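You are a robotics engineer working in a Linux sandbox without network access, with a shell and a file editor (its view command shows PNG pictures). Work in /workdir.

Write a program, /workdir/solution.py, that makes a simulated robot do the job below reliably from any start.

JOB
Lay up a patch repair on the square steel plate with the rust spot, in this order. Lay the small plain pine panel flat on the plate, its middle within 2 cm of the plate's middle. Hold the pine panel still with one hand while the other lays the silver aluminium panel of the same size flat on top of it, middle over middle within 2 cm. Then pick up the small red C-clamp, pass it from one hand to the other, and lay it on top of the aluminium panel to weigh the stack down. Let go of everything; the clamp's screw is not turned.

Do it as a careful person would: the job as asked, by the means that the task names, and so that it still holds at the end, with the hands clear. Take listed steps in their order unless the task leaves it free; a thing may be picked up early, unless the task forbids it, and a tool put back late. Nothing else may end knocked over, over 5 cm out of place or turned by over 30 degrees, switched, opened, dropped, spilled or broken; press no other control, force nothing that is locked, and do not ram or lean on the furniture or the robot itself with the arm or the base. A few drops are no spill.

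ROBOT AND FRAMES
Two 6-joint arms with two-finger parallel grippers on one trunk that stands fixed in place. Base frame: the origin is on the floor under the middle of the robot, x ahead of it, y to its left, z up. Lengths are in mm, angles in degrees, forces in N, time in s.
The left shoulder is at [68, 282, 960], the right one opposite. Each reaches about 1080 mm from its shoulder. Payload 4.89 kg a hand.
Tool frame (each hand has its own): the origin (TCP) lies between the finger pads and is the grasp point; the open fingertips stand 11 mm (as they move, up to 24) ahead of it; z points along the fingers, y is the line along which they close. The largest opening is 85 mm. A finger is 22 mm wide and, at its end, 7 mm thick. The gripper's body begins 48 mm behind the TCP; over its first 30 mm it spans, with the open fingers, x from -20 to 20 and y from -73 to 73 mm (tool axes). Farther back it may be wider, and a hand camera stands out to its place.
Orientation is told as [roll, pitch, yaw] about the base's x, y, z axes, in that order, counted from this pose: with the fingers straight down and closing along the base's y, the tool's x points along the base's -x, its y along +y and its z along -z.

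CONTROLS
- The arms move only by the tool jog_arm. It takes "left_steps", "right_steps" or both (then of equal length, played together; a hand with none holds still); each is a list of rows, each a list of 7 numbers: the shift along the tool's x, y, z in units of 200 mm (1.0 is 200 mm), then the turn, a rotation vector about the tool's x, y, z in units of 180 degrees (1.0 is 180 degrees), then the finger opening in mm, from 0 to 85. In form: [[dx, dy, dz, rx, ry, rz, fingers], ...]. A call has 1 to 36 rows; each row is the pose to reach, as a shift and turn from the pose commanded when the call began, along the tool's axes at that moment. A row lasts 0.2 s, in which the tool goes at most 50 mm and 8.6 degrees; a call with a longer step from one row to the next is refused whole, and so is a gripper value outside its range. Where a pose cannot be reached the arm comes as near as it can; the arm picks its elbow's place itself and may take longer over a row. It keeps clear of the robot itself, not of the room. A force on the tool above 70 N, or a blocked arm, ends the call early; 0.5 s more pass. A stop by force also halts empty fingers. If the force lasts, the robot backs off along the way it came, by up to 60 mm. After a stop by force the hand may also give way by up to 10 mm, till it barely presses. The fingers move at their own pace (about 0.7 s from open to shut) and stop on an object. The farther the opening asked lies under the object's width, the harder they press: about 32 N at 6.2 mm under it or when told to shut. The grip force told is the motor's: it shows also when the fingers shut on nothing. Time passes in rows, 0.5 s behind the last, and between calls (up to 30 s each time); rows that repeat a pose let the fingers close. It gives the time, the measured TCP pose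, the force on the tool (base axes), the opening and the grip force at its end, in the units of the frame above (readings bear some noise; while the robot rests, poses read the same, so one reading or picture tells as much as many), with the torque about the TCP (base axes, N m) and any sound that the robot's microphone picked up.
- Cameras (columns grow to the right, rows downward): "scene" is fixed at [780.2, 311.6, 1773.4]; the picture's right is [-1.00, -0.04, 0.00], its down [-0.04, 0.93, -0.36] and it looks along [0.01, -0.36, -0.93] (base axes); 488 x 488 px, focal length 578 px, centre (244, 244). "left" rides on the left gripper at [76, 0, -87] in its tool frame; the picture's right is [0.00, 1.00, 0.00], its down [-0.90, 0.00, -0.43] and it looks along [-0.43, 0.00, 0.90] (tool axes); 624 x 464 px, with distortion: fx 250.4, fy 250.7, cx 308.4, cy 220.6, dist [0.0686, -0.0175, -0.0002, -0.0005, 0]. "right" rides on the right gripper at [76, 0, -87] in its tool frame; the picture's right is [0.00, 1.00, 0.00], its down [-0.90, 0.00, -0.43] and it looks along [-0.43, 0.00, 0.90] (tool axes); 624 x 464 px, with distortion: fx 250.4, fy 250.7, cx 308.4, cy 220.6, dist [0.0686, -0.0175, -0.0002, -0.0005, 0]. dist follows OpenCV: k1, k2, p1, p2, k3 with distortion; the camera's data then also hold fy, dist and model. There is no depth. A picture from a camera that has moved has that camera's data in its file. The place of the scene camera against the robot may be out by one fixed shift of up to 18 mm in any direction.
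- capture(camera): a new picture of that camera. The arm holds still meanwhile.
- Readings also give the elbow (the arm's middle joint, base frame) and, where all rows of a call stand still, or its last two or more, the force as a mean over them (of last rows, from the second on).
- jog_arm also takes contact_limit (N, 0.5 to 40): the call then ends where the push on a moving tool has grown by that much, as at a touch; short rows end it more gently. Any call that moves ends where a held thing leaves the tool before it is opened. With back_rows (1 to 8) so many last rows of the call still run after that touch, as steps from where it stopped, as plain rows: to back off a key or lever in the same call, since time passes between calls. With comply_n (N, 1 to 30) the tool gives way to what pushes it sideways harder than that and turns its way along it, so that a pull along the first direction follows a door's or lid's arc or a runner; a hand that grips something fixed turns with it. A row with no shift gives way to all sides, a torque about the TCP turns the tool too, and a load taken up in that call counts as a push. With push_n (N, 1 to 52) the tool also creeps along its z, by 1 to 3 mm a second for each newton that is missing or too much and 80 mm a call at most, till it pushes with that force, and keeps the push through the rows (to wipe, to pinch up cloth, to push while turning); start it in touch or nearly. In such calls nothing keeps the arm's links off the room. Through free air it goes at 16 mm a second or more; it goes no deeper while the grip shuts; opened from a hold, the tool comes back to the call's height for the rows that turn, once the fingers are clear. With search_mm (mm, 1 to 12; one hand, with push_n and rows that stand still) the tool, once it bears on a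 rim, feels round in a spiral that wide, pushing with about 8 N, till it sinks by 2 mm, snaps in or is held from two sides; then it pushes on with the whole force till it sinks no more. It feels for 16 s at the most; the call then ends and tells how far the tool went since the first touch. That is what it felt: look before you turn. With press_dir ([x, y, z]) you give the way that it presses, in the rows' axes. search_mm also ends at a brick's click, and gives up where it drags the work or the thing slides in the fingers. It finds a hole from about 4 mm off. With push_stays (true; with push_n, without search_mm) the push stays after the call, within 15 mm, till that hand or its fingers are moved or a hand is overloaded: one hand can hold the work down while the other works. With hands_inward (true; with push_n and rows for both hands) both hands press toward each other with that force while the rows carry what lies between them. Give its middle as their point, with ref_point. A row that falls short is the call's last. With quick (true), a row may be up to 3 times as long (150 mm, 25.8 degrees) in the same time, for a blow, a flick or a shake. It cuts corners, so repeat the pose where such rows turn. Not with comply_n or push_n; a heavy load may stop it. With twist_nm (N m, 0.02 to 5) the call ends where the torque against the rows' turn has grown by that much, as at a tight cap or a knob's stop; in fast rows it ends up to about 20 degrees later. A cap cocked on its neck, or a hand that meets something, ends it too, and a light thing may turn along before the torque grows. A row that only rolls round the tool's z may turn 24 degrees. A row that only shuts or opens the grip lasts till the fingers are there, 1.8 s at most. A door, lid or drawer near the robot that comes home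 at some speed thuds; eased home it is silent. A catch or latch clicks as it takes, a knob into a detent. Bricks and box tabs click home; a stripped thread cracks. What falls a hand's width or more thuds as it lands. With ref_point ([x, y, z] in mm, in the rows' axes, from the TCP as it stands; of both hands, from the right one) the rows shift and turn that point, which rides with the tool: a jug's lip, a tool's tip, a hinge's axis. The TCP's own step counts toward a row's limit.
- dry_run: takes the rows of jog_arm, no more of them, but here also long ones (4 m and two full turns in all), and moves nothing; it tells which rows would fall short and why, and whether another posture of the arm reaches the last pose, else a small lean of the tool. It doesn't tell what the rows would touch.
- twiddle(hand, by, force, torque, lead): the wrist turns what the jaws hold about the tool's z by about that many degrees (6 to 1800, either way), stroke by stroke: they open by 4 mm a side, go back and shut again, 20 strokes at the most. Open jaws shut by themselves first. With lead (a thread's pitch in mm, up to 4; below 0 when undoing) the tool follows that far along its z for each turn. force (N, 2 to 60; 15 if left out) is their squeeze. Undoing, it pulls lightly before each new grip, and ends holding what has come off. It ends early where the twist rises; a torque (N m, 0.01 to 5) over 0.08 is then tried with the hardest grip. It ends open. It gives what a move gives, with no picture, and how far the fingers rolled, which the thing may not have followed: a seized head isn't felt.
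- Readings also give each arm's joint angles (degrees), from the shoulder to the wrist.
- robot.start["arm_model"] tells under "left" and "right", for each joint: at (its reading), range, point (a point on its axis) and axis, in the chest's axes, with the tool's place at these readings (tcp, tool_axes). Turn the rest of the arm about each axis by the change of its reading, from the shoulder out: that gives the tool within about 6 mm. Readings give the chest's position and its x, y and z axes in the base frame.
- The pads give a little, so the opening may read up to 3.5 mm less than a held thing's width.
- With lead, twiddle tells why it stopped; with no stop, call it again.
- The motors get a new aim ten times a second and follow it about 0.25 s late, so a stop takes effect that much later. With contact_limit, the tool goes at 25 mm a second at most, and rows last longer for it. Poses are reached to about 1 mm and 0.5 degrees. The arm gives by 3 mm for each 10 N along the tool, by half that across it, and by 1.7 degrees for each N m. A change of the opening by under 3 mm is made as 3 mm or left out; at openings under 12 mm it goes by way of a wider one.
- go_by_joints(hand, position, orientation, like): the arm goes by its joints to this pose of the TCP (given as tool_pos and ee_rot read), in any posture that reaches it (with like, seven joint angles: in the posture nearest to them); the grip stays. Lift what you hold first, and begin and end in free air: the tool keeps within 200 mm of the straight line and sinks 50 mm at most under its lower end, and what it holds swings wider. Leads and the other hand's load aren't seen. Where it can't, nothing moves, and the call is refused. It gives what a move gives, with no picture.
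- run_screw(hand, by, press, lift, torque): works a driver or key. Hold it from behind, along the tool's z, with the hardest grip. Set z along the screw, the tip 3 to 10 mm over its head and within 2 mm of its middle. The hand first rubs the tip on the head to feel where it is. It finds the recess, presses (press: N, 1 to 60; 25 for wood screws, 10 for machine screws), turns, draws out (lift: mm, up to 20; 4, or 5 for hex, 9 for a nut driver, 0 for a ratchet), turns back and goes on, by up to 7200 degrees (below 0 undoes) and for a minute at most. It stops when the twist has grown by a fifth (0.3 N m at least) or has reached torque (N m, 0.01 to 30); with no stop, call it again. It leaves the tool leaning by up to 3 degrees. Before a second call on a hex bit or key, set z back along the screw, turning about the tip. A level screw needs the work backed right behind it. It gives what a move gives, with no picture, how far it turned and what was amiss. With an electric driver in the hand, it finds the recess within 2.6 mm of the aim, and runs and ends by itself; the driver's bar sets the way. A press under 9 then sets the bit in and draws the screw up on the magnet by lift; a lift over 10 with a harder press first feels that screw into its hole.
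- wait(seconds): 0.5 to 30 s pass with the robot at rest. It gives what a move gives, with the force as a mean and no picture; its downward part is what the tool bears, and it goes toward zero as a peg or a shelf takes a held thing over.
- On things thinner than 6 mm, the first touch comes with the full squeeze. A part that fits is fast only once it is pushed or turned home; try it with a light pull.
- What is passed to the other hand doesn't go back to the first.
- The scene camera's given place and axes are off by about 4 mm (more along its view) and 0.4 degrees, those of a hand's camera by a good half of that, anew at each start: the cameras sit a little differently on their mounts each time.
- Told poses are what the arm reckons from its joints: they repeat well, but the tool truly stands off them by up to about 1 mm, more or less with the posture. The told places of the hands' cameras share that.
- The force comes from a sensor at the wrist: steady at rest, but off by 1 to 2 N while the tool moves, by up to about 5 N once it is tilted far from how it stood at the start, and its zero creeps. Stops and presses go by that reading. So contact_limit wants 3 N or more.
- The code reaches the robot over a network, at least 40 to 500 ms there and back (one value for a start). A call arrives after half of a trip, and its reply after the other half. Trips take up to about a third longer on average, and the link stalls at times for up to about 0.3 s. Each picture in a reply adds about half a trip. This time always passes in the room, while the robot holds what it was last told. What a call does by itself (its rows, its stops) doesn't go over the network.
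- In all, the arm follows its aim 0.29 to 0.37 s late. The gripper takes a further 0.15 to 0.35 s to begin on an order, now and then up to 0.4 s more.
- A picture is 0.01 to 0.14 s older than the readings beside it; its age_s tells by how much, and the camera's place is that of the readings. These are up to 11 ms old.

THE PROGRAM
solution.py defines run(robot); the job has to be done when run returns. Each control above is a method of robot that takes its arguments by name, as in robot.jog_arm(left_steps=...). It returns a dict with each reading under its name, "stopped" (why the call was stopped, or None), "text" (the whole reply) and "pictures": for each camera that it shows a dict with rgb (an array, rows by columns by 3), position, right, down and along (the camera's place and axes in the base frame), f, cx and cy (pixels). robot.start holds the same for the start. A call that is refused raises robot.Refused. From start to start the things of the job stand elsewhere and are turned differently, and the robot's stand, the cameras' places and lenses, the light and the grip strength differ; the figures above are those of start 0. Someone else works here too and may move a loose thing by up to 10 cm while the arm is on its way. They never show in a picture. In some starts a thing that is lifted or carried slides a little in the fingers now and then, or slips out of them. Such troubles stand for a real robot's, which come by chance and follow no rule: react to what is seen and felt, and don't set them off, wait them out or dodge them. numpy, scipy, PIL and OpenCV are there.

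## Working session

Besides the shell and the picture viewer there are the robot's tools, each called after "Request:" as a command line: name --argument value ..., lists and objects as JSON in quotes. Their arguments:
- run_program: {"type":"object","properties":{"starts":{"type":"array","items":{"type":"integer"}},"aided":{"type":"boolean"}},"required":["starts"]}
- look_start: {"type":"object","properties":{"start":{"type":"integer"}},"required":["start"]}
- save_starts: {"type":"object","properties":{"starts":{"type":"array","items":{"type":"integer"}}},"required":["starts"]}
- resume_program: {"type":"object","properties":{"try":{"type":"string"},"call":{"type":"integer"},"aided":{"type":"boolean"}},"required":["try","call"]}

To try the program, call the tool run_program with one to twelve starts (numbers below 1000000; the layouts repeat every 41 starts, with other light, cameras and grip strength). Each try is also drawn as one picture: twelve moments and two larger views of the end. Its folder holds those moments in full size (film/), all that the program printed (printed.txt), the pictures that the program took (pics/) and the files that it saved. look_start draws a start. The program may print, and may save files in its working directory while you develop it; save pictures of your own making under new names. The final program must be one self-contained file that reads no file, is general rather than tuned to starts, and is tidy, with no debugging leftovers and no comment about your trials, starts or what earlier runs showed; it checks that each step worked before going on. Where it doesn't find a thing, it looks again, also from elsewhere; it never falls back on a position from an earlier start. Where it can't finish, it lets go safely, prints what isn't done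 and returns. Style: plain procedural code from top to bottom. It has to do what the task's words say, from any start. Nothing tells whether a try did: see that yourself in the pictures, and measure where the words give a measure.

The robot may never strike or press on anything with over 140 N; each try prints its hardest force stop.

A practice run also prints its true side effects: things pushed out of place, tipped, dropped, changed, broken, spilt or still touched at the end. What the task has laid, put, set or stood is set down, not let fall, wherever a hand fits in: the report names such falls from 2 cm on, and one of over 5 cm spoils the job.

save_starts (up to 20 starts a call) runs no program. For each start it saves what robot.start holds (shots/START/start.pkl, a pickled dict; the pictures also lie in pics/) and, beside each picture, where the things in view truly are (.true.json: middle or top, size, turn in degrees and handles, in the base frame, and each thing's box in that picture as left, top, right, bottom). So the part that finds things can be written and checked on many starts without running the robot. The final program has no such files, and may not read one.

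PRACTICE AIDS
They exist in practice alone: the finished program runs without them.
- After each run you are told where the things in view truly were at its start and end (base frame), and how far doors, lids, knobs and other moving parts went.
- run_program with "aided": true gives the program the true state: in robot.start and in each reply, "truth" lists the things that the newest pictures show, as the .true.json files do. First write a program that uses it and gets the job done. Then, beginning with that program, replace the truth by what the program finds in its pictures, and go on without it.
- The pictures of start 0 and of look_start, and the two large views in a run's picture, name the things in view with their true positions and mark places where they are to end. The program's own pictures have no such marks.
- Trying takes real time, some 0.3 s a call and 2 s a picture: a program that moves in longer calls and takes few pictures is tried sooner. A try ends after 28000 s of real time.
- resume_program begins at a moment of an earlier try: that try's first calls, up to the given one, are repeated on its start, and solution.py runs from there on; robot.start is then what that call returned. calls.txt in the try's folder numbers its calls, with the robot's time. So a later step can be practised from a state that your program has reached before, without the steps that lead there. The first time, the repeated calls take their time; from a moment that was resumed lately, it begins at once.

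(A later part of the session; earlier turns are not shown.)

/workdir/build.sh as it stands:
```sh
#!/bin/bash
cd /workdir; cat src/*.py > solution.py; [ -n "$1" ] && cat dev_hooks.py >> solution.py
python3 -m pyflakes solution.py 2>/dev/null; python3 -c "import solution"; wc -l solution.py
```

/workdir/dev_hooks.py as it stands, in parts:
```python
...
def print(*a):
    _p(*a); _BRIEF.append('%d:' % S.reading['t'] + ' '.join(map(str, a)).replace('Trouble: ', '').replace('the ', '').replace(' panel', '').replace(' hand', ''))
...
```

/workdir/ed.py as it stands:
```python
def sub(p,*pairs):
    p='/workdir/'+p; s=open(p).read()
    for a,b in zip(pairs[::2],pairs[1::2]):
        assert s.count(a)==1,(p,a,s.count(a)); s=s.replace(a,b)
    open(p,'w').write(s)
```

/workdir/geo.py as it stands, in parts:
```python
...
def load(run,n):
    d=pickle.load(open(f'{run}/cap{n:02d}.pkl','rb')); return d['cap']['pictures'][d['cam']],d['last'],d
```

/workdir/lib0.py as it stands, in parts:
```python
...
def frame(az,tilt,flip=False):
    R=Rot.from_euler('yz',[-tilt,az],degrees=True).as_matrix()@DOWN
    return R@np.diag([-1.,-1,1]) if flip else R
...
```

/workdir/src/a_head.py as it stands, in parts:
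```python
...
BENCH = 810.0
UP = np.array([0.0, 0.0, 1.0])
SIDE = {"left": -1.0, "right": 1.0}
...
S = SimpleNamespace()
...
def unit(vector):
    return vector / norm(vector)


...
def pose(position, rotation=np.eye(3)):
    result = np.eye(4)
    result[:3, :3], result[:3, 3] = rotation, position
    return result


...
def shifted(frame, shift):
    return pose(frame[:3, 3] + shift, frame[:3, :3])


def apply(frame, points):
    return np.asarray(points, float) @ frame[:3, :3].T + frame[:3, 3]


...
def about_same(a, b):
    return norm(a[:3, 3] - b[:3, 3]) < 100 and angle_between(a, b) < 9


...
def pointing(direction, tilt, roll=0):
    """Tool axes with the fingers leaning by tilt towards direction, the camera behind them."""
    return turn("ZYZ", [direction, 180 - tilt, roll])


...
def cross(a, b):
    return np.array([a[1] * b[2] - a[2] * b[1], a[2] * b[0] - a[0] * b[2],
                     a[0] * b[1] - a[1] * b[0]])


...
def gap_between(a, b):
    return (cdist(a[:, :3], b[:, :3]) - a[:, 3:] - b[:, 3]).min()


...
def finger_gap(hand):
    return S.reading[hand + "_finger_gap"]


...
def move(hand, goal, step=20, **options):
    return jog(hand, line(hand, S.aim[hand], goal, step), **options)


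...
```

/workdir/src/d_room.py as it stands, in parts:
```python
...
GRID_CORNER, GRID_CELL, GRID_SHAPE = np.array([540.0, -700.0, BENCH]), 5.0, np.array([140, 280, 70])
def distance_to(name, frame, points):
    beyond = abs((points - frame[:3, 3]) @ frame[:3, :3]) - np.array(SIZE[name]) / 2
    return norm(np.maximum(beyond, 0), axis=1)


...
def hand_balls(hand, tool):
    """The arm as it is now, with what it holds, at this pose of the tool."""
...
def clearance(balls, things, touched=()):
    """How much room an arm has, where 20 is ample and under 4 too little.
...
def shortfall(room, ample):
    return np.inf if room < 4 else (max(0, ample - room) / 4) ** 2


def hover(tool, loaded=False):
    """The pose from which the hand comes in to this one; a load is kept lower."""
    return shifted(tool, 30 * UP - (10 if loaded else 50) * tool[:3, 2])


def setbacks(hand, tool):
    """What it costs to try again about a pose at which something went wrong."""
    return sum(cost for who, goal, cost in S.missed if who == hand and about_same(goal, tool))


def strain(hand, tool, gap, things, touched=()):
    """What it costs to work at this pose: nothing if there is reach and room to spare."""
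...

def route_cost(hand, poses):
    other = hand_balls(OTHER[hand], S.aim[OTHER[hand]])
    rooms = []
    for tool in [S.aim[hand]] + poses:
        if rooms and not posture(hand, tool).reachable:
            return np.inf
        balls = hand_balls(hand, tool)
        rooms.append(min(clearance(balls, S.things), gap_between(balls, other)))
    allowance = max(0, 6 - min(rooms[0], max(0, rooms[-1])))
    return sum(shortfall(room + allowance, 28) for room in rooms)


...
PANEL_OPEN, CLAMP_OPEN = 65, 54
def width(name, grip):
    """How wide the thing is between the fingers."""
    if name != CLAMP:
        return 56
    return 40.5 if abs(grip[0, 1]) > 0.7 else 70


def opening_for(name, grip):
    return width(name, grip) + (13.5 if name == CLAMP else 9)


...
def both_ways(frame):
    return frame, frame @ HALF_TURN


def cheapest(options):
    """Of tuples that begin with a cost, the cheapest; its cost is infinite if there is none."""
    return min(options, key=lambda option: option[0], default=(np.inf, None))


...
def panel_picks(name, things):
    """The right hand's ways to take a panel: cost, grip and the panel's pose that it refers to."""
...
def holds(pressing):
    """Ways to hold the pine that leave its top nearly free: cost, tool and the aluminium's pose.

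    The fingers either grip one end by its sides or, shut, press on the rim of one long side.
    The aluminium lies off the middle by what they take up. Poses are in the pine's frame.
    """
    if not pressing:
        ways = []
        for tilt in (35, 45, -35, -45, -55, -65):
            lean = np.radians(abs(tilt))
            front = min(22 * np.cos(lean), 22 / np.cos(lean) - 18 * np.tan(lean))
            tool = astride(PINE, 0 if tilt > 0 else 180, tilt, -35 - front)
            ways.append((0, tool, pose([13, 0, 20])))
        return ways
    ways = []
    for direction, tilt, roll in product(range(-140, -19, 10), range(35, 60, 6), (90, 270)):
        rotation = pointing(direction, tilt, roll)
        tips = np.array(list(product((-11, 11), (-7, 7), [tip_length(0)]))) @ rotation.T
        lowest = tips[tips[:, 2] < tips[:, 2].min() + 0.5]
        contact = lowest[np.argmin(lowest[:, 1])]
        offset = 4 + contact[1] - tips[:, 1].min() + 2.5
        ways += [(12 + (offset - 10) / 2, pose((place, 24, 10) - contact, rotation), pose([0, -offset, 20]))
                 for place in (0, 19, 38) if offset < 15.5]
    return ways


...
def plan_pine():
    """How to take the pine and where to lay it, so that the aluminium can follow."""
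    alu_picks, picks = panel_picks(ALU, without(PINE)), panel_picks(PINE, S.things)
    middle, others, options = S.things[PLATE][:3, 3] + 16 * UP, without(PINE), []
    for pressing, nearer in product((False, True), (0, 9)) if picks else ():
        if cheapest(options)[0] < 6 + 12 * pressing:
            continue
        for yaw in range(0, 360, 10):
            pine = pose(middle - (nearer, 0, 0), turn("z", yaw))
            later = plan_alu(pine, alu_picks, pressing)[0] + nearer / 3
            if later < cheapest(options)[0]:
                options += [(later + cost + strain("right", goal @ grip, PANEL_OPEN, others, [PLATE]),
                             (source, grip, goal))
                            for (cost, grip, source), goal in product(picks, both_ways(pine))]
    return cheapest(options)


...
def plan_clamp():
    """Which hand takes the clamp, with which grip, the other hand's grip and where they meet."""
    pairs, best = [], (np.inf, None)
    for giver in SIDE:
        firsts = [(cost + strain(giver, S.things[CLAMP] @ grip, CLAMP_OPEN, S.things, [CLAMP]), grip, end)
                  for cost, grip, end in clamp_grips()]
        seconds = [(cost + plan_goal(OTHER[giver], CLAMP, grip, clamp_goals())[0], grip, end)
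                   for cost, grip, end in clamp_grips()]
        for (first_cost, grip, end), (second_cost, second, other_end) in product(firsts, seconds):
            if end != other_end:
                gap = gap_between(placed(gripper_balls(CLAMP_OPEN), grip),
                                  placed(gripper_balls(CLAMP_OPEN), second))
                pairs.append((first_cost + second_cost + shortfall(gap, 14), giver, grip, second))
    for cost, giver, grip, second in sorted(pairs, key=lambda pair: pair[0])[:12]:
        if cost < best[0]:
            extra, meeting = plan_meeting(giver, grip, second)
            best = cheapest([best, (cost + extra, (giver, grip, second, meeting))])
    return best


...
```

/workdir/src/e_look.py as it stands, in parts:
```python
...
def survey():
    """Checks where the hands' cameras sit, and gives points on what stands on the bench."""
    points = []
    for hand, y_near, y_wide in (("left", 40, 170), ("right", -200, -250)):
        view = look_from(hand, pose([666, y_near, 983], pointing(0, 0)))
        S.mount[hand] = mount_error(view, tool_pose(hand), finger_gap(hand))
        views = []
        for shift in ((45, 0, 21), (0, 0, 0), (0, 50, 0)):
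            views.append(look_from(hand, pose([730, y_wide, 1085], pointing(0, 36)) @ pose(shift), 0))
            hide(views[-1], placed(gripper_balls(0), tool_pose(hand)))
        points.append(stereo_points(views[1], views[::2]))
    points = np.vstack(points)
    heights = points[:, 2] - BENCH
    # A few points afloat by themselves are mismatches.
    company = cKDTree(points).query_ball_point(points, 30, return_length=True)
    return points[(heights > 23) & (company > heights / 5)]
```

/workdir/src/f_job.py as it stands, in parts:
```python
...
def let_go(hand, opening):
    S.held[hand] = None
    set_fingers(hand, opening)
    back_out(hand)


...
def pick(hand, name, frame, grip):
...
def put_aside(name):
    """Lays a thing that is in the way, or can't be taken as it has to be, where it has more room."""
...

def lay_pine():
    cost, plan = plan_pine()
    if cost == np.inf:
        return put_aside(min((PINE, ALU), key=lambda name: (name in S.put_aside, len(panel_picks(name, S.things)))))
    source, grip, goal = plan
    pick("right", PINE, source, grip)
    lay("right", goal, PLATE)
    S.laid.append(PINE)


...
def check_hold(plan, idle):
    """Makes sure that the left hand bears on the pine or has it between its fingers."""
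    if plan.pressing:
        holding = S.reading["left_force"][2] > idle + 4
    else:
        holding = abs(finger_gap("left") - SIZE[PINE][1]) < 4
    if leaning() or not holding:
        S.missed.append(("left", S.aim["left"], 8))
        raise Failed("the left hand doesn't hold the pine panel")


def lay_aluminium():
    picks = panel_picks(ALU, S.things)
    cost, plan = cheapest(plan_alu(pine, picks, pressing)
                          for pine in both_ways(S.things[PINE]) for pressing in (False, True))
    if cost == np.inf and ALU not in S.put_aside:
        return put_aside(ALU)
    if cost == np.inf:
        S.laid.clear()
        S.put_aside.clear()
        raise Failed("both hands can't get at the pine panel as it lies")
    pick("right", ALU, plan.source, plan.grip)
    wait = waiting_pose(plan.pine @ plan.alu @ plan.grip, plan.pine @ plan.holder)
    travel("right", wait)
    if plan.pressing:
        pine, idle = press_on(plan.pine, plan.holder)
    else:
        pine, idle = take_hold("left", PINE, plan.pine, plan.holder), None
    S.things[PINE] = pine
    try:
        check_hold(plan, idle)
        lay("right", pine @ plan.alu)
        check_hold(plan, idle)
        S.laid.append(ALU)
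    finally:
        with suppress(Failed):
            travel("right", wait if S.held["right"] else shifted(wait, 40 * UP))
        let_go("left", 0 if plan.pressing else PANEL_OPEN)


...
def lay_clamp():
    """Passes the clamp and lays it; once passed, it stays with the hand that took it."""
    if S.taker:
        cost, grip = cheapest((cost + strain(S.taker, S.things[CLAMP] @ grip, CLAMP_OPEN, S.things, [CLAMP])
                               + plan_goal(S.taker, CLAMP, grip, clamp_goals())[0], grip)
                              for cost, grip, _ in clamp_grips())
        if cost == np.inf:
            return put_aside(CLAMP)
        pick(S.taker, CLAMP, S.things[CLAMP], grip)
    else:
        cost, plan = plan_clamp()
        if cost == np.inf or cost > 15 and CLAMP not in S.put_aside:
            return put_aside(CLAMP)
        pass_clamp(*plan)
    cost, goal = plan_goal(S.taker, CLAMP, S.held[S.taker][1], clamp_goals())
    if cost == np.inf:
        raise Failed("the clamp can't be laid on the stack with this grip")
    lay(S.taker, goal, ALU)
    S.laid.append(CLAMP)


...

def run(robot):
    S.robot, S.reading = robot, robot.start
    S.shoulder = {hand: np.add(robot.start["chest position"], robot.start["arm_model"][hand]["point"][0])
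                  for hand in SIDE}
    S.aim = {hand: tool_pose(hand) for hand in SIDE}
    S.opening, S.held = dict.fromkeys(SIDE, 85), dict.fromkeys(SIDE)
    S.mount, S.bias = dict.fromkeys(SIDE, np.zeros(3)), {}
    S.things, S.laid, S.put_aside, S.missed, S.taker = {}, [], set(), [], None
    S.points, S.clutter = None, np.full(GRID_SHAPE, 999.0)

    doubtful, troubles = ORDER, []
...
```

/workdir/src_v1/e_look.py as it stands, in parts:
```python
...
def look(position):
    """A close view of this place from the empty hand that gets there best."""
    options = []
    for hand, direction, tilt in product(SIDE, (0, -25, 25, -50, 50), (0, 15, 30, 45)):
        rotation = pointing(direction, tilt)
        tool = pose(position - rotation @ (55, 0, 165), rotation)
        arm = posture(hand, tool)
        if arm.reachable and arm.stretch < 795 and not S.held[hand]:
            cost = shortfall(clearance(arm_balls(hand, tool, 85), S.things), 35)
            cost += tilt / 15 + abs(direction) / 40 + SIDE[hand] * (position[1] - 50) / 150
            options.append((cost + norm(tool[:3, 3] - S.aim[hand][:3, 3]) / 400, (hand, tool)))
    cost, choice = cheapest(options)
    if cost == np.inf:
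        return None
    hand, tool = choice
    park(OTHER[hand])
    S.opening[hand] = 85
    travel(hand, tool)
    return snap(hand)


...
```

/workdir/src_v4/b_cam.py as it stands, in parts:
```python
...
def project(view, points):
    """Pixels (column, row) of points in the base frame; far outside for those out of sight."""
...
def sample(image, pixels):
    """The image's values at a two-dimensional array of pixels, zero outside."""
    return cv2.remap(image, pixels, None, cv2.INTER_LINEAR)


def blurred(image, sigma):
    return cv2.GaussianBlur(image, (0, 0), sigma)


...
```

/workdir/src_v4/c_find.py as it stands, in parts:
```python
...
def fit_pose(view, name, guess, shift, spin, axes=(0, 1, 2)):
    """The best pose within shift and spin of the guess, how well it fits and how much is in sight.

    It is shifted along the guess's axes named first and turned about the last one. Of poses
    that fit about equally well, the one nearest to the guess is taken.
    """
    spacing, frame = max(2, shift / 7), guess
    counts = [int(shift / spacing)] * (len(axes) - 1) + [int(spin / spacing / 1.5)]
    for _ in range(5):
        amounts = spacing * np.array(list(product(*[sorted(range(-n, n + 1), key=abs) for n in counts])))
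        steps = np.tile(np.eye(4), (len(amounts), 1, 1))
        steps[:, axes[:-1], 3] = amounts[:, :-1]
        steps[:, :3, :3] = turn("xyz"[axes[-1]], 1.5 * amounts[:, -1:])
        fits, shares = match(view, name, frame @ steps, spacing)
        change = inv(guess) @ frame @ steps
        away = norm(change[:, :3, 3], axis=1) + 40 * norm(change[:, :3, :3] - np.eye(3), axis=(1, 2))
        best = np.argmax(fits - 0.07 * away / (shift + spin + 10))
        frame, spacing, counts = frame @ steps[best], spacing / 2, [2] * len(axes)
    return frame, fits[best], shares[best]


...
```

```bash
cd /workdir && python - <<'E'
from ed import sub
sub('src/d_room.py','(12 + (offset - 10) / 2, ','(12 + (offset - 9) ** 2 / 8, ')
sub('src/f_job.py','''        let_go("left", 0 if plan.pressing else PANEL_OPEN)
''','''        if plan.pressing:
            move("left", shifted(S.aim["left"], 10 * UP), 4)
        let_go("left", 0 if plan.pressing else PANEL_OPEN)
''')
E
python - <<'E'
from off import *
print(sorted({round(-w[2][1,3],1) for w in holds(True)}))
E
(python t_plan2.py 028 024 > /tmp/p1 & python t_plan2.py 025 > /tmp/p2; wait); cat /tmp/p[12] | sed 's/ (az/ (/g'
```

```text
[np.float64(9.0), np.float64(9.4), np.float64(9.8), np.float64(10.1), np.float64(10.4), np.float64(10.7), np.float64(11.1), np.float64(11.3), np.float64(11.8), np.float64(11.9), np.float64(12.0), np.float64(12.2), np.float64(12.6), np.float64(12.7), np.float64(13.0), np.float64(13.3), np.float64(13.6), np.float64(13.7), np.float64(13.8), np.float64(13.9), np.float64(14.4), np.float64(14.6), np.float64(14.8), np.float64(14.9), np.float64(15.3), np.float64(15.5)]
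start185 [1006.   11.] 25.8 6s near 9 press 20.8 ( 49 til ( -10 til off 14.8 gaps [14.6  9.6  8.9  9.6]
start196 [1006.  -46.] 23.4 10s near 0 press 21.9 ( 50 tilt 4 ( -9 tilt 4 off 14.8 gaps [14.6  9.6  8.9  9.6]
start204 [1030.  -43.] 30.5 3s near 9 press 25.2 ( 49 tilt 4 ( -30 til off 14.8 gaps [10.  19.5 15.9 19.5]
start220 [1014.  -72.] 23.7 5s near 9 press 19.2 ( 59 tilt 4 ( 0 til off 13.8 gaps [11.6 15.9 13.7 15.9]
start128 [1029.  -83.] 23.4 4s near 0 press 20.7 ( 50 tilt 4 ( -29 tilt 5 off 14.8 gaps [16.8 24.7 20.9 19.9]
start141 [911. -12.] 15.1 11s near 0 press 14.4 ( 59 til ( 0 til off 12.7 gaps [15.1 21.  18.3 20.8]
start149 [971. -77.] 16.6 7s near 0 press 15.6 ( 59 til ( 0 til off 12.7 gaps [14.1 18.4 15.7 18.4]
start155 [1006.  -47.] 21.5 11s near 9 press 17.0 ( 59 tilt ( -10 til off 13.3 gaps [15.7 23.2 20.  20.9]
start169 [1030.  -84.] 23.4 4s near 0 press 21.2 ( 50 tilt 4 ( -29 tilt 5 off 14.8 gaps [16.8 24.7 20.9 19.9]
start175 [1024.   33.] 29.1 4s near 0 press 25.5 ( 39 tilt 4 ( -30 tilt 4 off 15.5 gaps [25.4 22.1 21.2 16.2]
start179 [1014.  -71.] 25.6 5s near 9 press 21.0 ( 59 tilt 4 ( -10 til off 15.5 gaps [16.6 20.4 15.8 16.2]
start181 [1013.   -4.] 24.2 6s near 0 press 22.0 ( 40 tilt 4 ( -29 tilt 4 off 15.5 gaps [16.6 20.4 15.8 16.2]
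start189 [1004.    8.] 23.3 7s near 0 press 21.1 ( 50 til ( -9 tilt 4 off 14.8 gaps [21.6 14.3 14.  14.3]
start196 [1006.  -46.] 23.2 10s near 0 press 21.7 ( 50 tilt 4 ( -9 tilt 4 off 14.8 gaps [14.6  9.6  8.9  9.6]
start198 [987. -13.] 27.0 11s near 9 press 17.6 ( 49 tilt ( -9 til off 12.7 gaps [14.1 18.4 15.7 18.4]
start201 [1012.  -81.] 20.4 6s near 0 press 18.4 ( 59 tilt 4 ( 0 til off 13.8 gaps [15.7 17.3 14.8 17.3]
```

```bash
cd /workdir && ./build.sh && awk 'length>100 {print FILENAME":"FNR": "length}' src/*.py | wc -l; awk 'length>110 {print FILENAME":"FNR": "$0}' src/*.py; grep -n "#" solution.py | grep -v "# -----"; python - <<'E'
import ast,re
src=open('/workdir/solution.py').read(); t=ast.parse(src)
names=[n.name for n in t.body if isinstance(n,(ast.FunctionDef,ast.ClassDef))]+[x.id for n in t.body if isinstance(n,ast.Assign) for y in n.targets for x in ast.walk(y) if isinstance(x,ast.Name)]+[a.asname or a.name for n in t.body if isinstance(n,(ast.Import,ast.ImportFrom)) for a in n.names]
print('unused:',[n for n in names if len(re.findall(r'\b'+n+r'\b',src))<2])
print('no doc:',[n.name for n in t.body if isinstance(n,ast.FunctionDef) and not ast.get_docstring(n) and len(n.body)>3])
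E
```

```text
1419 solution.py
40
src/c_find.py:52:         return np.array([(-23.5, y, 0) for y in range(-14, 40, 9)] + list(product((-12, 0, 8), (43, -18), [0])))
src/d_room.py:235:         ways += [(12 + (offset - 9) ** 2 / 8, pose((place, 24, 10) - contact, rotation), pose([0, -offset, 20]))
src/e_look.py:65:     return pose([*frame[:2, 3], plane[2] + z / normal[2]], np.column_stack([along, cross(normal, along), normal]))
src/e_look.py:106:             cost += setbacks(hand, tool) + tilt / 15 + abs(direction) / 40 + SIDE[hand] * (position[1] - 50) / 150
src/f_job.py:222:         return put_aside(min((PINE, ALU), key=lambda name: (name in S.put_aside, len(panel_picks(name, S.things)))))
26:# Each thing as boxes (middle, size) in its own frame; of the clamp, the three red bars.
32:# What the program knows at the moment; run() fills it.
307:# Points on the cross that marks a panel's middle, then points between its arms.
365:        # Against the light, pine loses its yellow and is only a little warmer than metal.
388:        # Its sides are as red as its top, so the near rim shows at the bottom of the bars.
517:    # What lies behind a tall thing or on top of it can't be seen well, so it counts as taken.
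1017:    # A few points afloat by themselves are mismatches.
unused: []
no doc: ['route_cost', 'look_from', 'pick', 'lay_pine', 'lay_aluminium', 'run']
```

```bash
cd /workdir && awk 'length>100 {print FILENAME":"FNR":"$0}' src/*.py
```

```text
src/b_cam.py:51:    cv2.fillConvexPoly(view.clear, cv2.convexHull(project(view, apply(frame, corners))).astype(int), 0)
src/b_cam.py:55:    """Points on what the first view shows sharply, at the depth where the other views agree best."""
src/c_find.py:6:MARK = np.array([(r * np.cos(a), r * np.sin(a), 10) for first, radii in ((0, (4, 7.5)), (0.785, (8, 12)))
src/c_find.py:52:        return np.array([(-23.5, y, 0) for y in range(-14, 40, 9)] + list(product((-12, 0, 8), (43, -18), [0])))
src/c_find.py:65:        return lit * np.clip((yellow - 0.02) / 0.05, pale, 1) * np.clip((0.28 - yellow) / 0.06, 0, 1)
src/c_find.py:70:    """For each pose: how well the thing's shape fits within slack, and how much of it is in sight."""
src/c_find.py:80:    above, beyond = (ray * facing).sum(axis=2, keepdims=True), (ray * out).sum(axis=2, keepdims=True)
src/c_find.py:87:        points = points - 6.5 * np.tanh(8 * beyond / norm(ray, axis=2, keepdims=True)) * UP - 0.5 * out
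src/c_find.py:107:        lines = cv2.morphologyEx(blurred(view.colours[..., 0], 0.7), cv2.MORPH_BLACKHAT, np.ones((7, 7)))
src/c_find.py:111:        shown = sample(view.clear, mark).min(axis=1) * np.clip(unit(eye[0, 0] - 10 * UP)[2] - 0.25, 0, 0.35)
src/c_find.py:125:        amounts = spacing * np.array(list(product(*[sorted(range(-n, n + 1), key=abs) for n in counts])))
src/c_find.py:131:        away = norm(change[:, :3, 3], axis=1) + 40 * norm(change[:, :3, :3] - np.eye(3), axis=(1, 2))
src/c_find.py:138:    """How far the thing's face has the right colours, from 0 to 1; the plate needs its rust spot."""
src/d_room.py:19:    kept = ((S.points > GRID_CORNER) & (S.points < GRID_CORNER + GRID_CELL * GRID_SHAPE)).all(axis=1)
src/d_room.py:122:            corners[1:1] = [shifted(corner, [min(0, back - corner[0, 3]), 0, 0]) for corner in corners]
src/d_room.py:235:        ways += [(12 + (offset - 9) ** 2 / 8, pose((place, 24, 10) - contact, rotation), pose([0, -offset, 20]))
src/d_room.py:269:    """Where the right hand waits beside the plate, turned as for laying, while the left takes hold."""
src/d_room.py:276:            cost = shortfall(clearance(balls, S.things), 28) + shortfall(gap_between(balls, left) / 3, 25)
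src/d_room.py:277:            cost += sum(max(0, 65 - distance_to(name, frame, load[None] * (1, 1, 0) + BENCH * UP)[0]) / 10
src/d_room.py:297:                options += [(later + cost + strain("right", goal @ grip, PANEL_OPEN, others, [PLATE]),
src/d_room.py:320:        if SIDE[giver] * (frame @ second)[1, 2] > 0.01 or SIDE[giver] * (frame @ grip)[1, 2] < -0.01:
src/d_room.py:338:        firsts = [(cost + strain(giver, S.things[CLAMP] @ grip, CLAMP_OPEN, S.things, [CLAMP]), grip, end)
src/e_look.py:58:    """The pose in which the thing rests at this place, if its weight acts this far off its middle."""
src/e_look.py:65:    return pose([*frame[:2, 3], plane[2] + z / normal[2]], np.column_stack([along, cross(normal, along), normal]))
src/e_look.py:98:    """A close view of this place from the empty hand that gets there best, from a pose not tried."""
src/e_look.py:106:            cost += setbacks(hand, tool) + tilt / 15 + abs(direction) / 40 + SIDE[hand] * (position[1] - 50) / 150
src/e_look.py:162:            views.append(look_from(hand, pose([730, y_wide, 1085], pointing(0, 36)) @ pose(shift), 0))
src/f_job.py:10:    """Moves in from the hover, feeling its way; backs out if it is stopped more than slack short."""
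src/f_job.py:61:    if abs(finger_gap(hand) - width(name, grip)) > 5 or "left the tool" in str(S.reading["stopped"]):
src/f_job.py:134:            cost += shortfall(gap_between(hand_balls(hand, hover(goal @ grip, True)), balls) / 3, 30)
src/f_job.py:143:    """Presses down at this pose, sliding if asked to; gives the force that was felt before the touch."""
src/f_job.py:154:    """Presses shut fingers on a thing that can't be gripped where it lies, and slides it a little."""
src/f_job.py:159:    for hand, place, direction, tilt in product(hands, (-0.25, 0.25), range(-60, 61, 20), (10, 30, 50)):
src/f_job.py:180:    """Lays a thing that is in the way, or can't be taken as it has to be, where it has more room."""
src/f_job.py:188:    cost, choice = cheapest((cost + strain(hand, frame @ grip, opening_for(name, grip), S.things, [name]),
src/f_job.py:222:        return put_aside(min((PINE, ALU), key=lambda name: (name in S.put_aside, len(panel_picks(name, S.things)))))
src/f_job.py:230:    """Presses the left hand's shut fingers on the pine; gives the pine's pose and the force without it."""
src/f_job.py:296:        cost, grip = cheapest((cost + strain(S.taker, S.things[CLAMP] @ grip, CLAMP_OPEN, S.things, [CLAMP])
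src/f_job.py:323:    """Measures the plate and these things anew; only what lies well on the one below counts as laid.
src/f_job.py:367:    S.shoulder = {hand: np.add(robot.start["chest position"], robot.start["arm_model"][hand]["point"][0])
```

```bash
cd /workdir && rm -rf src_v5 && cp -r src src_v5 && python - <<'E'
from ed import sub
sub('src/b_cam.py',
'''    cv2.fillConvexPoly(view.clear, cv2.convexHull(project(view, apply(frame, corners))).astype(int), 0)
''','''    hull = cv2.convexHull(project(view, apply(frame, corners)))
    cv2.fillConvexPoly(view.clear, hull.astype(int), 0)
''',
'Points on what the first view shows sharply, at the depth where the other views agree best.','Points on what the first view shows sharply, at the depth where the others agree best.')
sub('src/c_find.py',
'''MARK = np.array([(r * np.cos(a), r * np.sin(a), 10) for first, radii in ((0, (4, 7.5)), (0.785, (8, 12)))
''','''MARK = np.array([(r * np.cos(a), r * np.sin(a), 10)
                 for first, radii in ((0, (4, 7.5)), (0.785, (8, 12)))
''',
'''        return np.array([(-23.5, y, 0) for y in range(-14, 40, 9)] + list(product((-12, 0, 8), (43, -18), [0])))
''','''        spine = [(-23.5, y, 0) for y in range(-14, 40, 9)]
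        return np.array(spine + list(product((-12, 0, 8), (43, -18), [0])))
''',
'''        return lit * np.clip((yellow - 0.02) / 0.05, pale, 1) * np.clip((0.28 - yellow) / 0.06, 0, 1)
''','''        woody = np.clip((yellow - 0.02) / 0.05, pale, 1)
        return lit * woody * np.clip((0.28 - yellow) / 0.06, 0, 1)
''',
"For each pose: how well the thing's shape fits within slack, and how much of it is in sight.","For each pose: how well the thing's shape fits within slack, and how much is in sight.",
'''    above, beyond = (ray * facing).sum(axis=2, keepdims=True), (ray * out).sum(axis=2, keepdims=True)
''','''    above, beyond = [(ray * way).sum(axis=2, keepdims=True) for way in (facing, out)]
''',
'''        points = points - 6.5 * np.tanh(8 * beyond / norm(ray, axis=2, keepdims=True)) * UP - 0.5 * out
''','''        drop = 6.5 * np.tanh(8 * beyond / norm(ray, axis=2, keepdims=True))
        points = points - drop * UP - 0.5 * out
''',
'''        lines = cv2.morphologyEx(blurred(view.colours[..., 0], 0.7), cv2.MORPH_BLACKHAT, np.ones((7, 7)))
''','''        bright = blurred(view.colours[..., 0], 0.7)
        lines = cv2.morphologyEx(bright, cv2.MORPH_BLACKHAT, np.ones((7, 7)))
''',
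'''        shown = sample(view.clear, mark).min(axis=1) * np.clip(unit(eye[0, 0] - 10 * UP)[2] - 0.25, 0, 0.35)
''','''        steep = np.clip(unit(eye[0, 0] - 10 * UP)[2] - 0.25, 0, 0.35)
        shown = sample(view.clear, mark).min(axis=1) * steep
''',
'''        amounts = spacing * np.array(list(product(*[sorted(range(-n, n + 1), key=abs) for n in counts])))
''','''        spans = [sorted(range(-n, n + 1), key=abs) for n in counts]
        amounts = spacing * np.array(list(product(*spans)))
''',
'''        change = inv(guess) @ frame @ steps
        away = norm(change[:, :3, 3], axis=1) + 40 * norm(change[:, :3, :3] - np.eye(3), axis=(1, 2))
''','''        change = inv(guess) @ frame @ steps - np.eye(4)
        away = norm(change[:, :3, 3], axis=1) + 40 * norm(change[:, :3, :3], axis=(1, 2))
''',
"How far the thing's face has the right colours, from 0 to 1; the plate needs its rust spot.","How far the thing's face has the right colours (0 to 1); the plate needs its rust spot.")
sub('src/d_room.py',
'''    kept = ((S.points > GRID_CORNER) & (S.points < GRID_CORNER + GRID_CELL * GRID_SHAPE)).all(axis=1)
''','''    far_corner = GRID_CORNER + GRID_CELL * GRID_SHAPE
    kept = ((S.points > GRID_CORNER) & (S.points < far_corner)).all(axis=1)
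''',
'[shifted(corner, [min(0, back - corner[0, 3]), 0, 0]) for corner in corners]','[shifted(at, [min(0, back - at[0, 3]), 0, 0]) for at in corners]',
'''        ways += [(12 + (offset - 9) ** 2 / 8, pose((place, 24, 10) - contact, rotation), pose([0, -offset, 20]))
''','''        cost = 12 + (offset - 9) ** 2 / 8
        ways += [(cost, pose((place, 24, 10) - contact, rotation), pose([0, -offset, 20]))
''',
'Where the right hand waits beside the plate, turned as for laying, while the left takes hold.','Where the right hand waits, turned as for laying, while the left takes hold.',
'''            cost = shortfall(clearance(balls, S.things), 28) + shortfall(gap_between(balls, left) / 3, 25)
            cost += sum(max(0, 65 - distance_to(name, frame, load[None] * (1, 1, 0) + BENCH * UP)[0]) / 10
''','''            below = np.array([[load[0], load[1], BENCH]])
            cost = shortfall(clearance(balls, S.things), 28)
            cost += shortfall(gap_between(balls, left) / 3, 25)
            cost += sum(max(0, 65 - distance_to(name, frame, below)[0]) / 10
''',
'''            if later < cheapest(options)[0]:
                options += [(later + cost + strain("right", goal @ grip, PANEL_OPEN, others, [PLATE]),
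                             (source, grip, goal))
                            for (cost, grip, source), goal in product(picks, both_ways(pine))]
''','''            if later >= cheapest(options)[0]:
                continue
            for (cost, grip, source), goal in product(picks, both_ways(pine)):
                cost += later + strain("right", goal @ grip, PANEL_OPEN, others, [PLATE])
                options.append((cost, (source, grip, goal)))
''',
'''        if SIDE[giver] * (frame @ second)[1, 2] > 0.01 or SIDE[giver] * (frame @ grip)[1, 2] < -0.01:
            continue
''','''        if min(SIDE[giver] * (frame @ grip)[1, 2], -SIDE[giver] * (frame @ second)[1, 2]) < -0.01:
            continue
''',
'''    pairs, best = [], (np.inf, None)
    for giver in SIDE:
        firsts = [(cost + strain(giver, S.things[CLAMP] @ grip, CLAMP_OPEN, S.things, [CLAMP]), grip, end)
''','''    clamp, pairs, best = S.things[CLAMP], [], (np.inf, None)
    for giver in SIDE:
        firsts = [(cost + strain(giver, clamp @ grip, CLAMP_OPEN, S.things, [CLAMP]), grip, end)
''',
'''def route_cost(hand, poses):
''','''def route_cost(hand, poses):
    """What it costs to go through these poses; a hand that starts in a tight spot may leave it."""
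''')
sub('src/e_look.py',
'The pose in which the thing rests at this place, if its weight acts this far off its middle.','The pose in which the thing rests here, if its weight acts this far off its middle.',
'''    return pose([*frame[:2, 3], plane[2] + z / normal[2]], np.column_stack([along, cross(normal, along), normal]))
''','''    axes = np.column_stack([along, cross(normal, along), normal])
    return pose([*frame[:2, 3], plane[2] + z / normal[2]], axes)
''',
'A close view of this place from the empty hand that gets there best, from a pose not tried.','A close view of this place by the empty hand that gets there best, from a new pose.',
'''            cost += setbacks(hand, tool) + tilt / 15 + abs(direction) / 40 + SIDE[hand] * (position[1] - 50) / 150
            cost += 4 * sum(about_same(tool, other) for other in tried)
''','''            cost += tilt / 15 + abs(direction) / 40 + SIDE[hand] * (position[1] - 50) / 150
            cost += setbacks(hand, tool) + 4 * sum(about_same(tool, other) for other in tried)
''',
'''        views = []
''','''        middle, views = pose([730, y_wide, 1085], pointing(0, 36)), []
''',
'pose([730, y_wide, 1085], pointing(0, 36)) @ pose(shift), 0))','middle @ pose(shift), 0))')
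sub('src/f_job.py',
'Moves in from the hover, feeling its way; backs out if it is stopped more than slack short.','Moves in from the hover, feeling its way; backs out if it ends more than slack short.',
'''    if abs(finger_gap(hand) - width(name, grip)) > 5 or "left the tool" in str(S.reading["stopped"]):
''','''    lost = "left the tool" in str(S.reading["stopped"])
    if lost or abs(finger_gap(hand) - width(name, grip)) > 5:
''',
'''            cost += shortfall(gap_between(hand_balls(hand, hover(goal @ grip, True)), balls) / 3, 30)
''','''            arm = hand_balls(hand, hover(goal @ grip, True))
            cost += shortfall(gap_between(arm, balls) / 3, 30)
''',
'Presses down at this pose, sliding if asked to; gives the force that was felt before the touch.','Presses down at this pose, sliding if asked to; gives the force felt before the touch.',
"Presses shut fingers on a thing that can't be gripped where it lies, and slides it a little.","Slides a thing that can't be gripped where it lies, with shut fingers on its top.",
'''    for hand, place, direction, tilt in product(hands, (-0.25, 0.25), range(-60, 61, 20), (10, 30, 50)):
        rotation = pointing(direction, tilt)
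        spot = apply(frame, middle + place * along + size[2] / 2 * UP)
''','''    spots = apply(frame, [middle + place * along + size[2] / 2 * UP for place in (-0.25, 0.25)])
    for hand, spot, direction, tilt in product(hands, spots, range(-60, 61, 20), (10, 30, 50)):
        rotation = pointing(direction, tilt)
''',
"Lays a thing that is in the way, or can't be taken as it has to be, where it has more room.","Moves a thing that is in the way, or can't be taken as it has to be, to more room.",
'''    cost, choice = cheapest((cost + strain(hand, frame @ grip, opening_for(name, grip), S.things, [name]),
                             (hand, grip)) for hand in hands for cost, grip in grips)
''','''    cost, choice = cheapest(
        (cost + strain(hand, frame @ grip, opening_for(name, grip), S.things, [name]), (hand, grip))
        for hand in hands for cost, grip in grips)
''',
'''def lay_pine():
    cost, plan = plan_pine()
    if cost == np.inf:
        return put_aside(min((PINE, ALU), key=lambda name: (name in S.put_aside, len(panel_picks(name, S.things)))))
''','''def lay_pine():
    """Lays the pine on the plate; if there is no way to, makes room for one of the panels."""
    cost, plan = plan_pine()
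    if cost == np.inf:
        ease = {name: len(panel_picks(name, S.things)) for name in (PINE, ALU)}
        return put_aside(min(ease, key=lambda name: (name in S.put_aside, ease[name])))
''',
"Presses the left hand's shut fingers on the pine; gives the pine's pose and the force without it.","Presses the left hand's shut fingers on the pine; gives its pose and the idle force.",
'''def lay_aluminium():
''','''def lay_aluminium():
    """The right hand lays the aluminium on the pine while the left holds the pine still."""
''',
'''        cost, grip = cheapest((cost + strain(S.taker, S.things[CLAMP] @ grip, CLAMP_OPEN, S.things, [CLAMP])
''','''        clamp = S.things[CLAMP]
        cost, grip = cheapest((cost + strain(S.taker, clamp @ grip, CLAMP_OPEN, S.things, [CLAMP])
''',
'pick(S.taker, CLAMP, S.things[CLAMP], grip)','pick(S.taker, CLAMP, clamp, grip)',
'Measures the plate and these things anew; only what lies well on the one below counts as laid.','Measures the plate and these things anew; only what lies well on the next counts as laid.',
'''    S.shoulder = {hand: np.add(robot.start["chest position"], robot.start["arm_model"][hand]["point"][0])
                  for hand in SIDE}
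''','''    chest, arms = robot.start["chest position"], robot.start["arm_model"]
    S.shoulder = {hand: np.add(chest, arms[hand]["point"][0]) for hand in SIDE}
''',
'''def run(robot):
''','''def run(robot):
    """Looks at how things stand, takes the next step, and so on till the stack is laid up."""
''')
E
./build.sh; awk 'length>100 {print FILENAME":"FNR":"$0}' src/*.py; python t_plan2.py 028 | sed 's/ (az/ (/g'; python t_seat2.py | head -4
```

```text
1442 solution.py
start185 [1006.   11.] 25.8 7s near 9 press 20.8 ( 49 til ( -10 til off 14.8 gaps [14.6  9.6  8.9  9.6]
start196 [1006.  -46.] 23.4 11s near 0 press 21.9 ( 50 tilt 4 ( -9 tilt 4 off 14.8 gaps [14.6  9.6  8.9  9.6]
start204 [1030.  -43.] 30.5 4s near 9 press 25.2 ( 49 tilt 4 ( -30 til off 14.8 gaps [10.  19.5 15.9 19.5]
start220 [1014.  -72.] 23.7 6s near 9 press 19.2 ( 59 tilt 4 ( 0 til off 13.8 gaps [11.6 15.9 13.7 15.9]
360
lowest narrow
  narrow 0.17 wide 0.49 | err 27.9 1.5 | moved 28/15 alumi 025_start196 25
  narrow 0.19 wide 0.51 | err 27.4 1.4 | moved 27/15 alumi 025_start196 23
```

```bash
cd /workdir && cp solution.py final_a.py
grep -c "truth\|open(\|pickle" solution.py
```

```text
0
```

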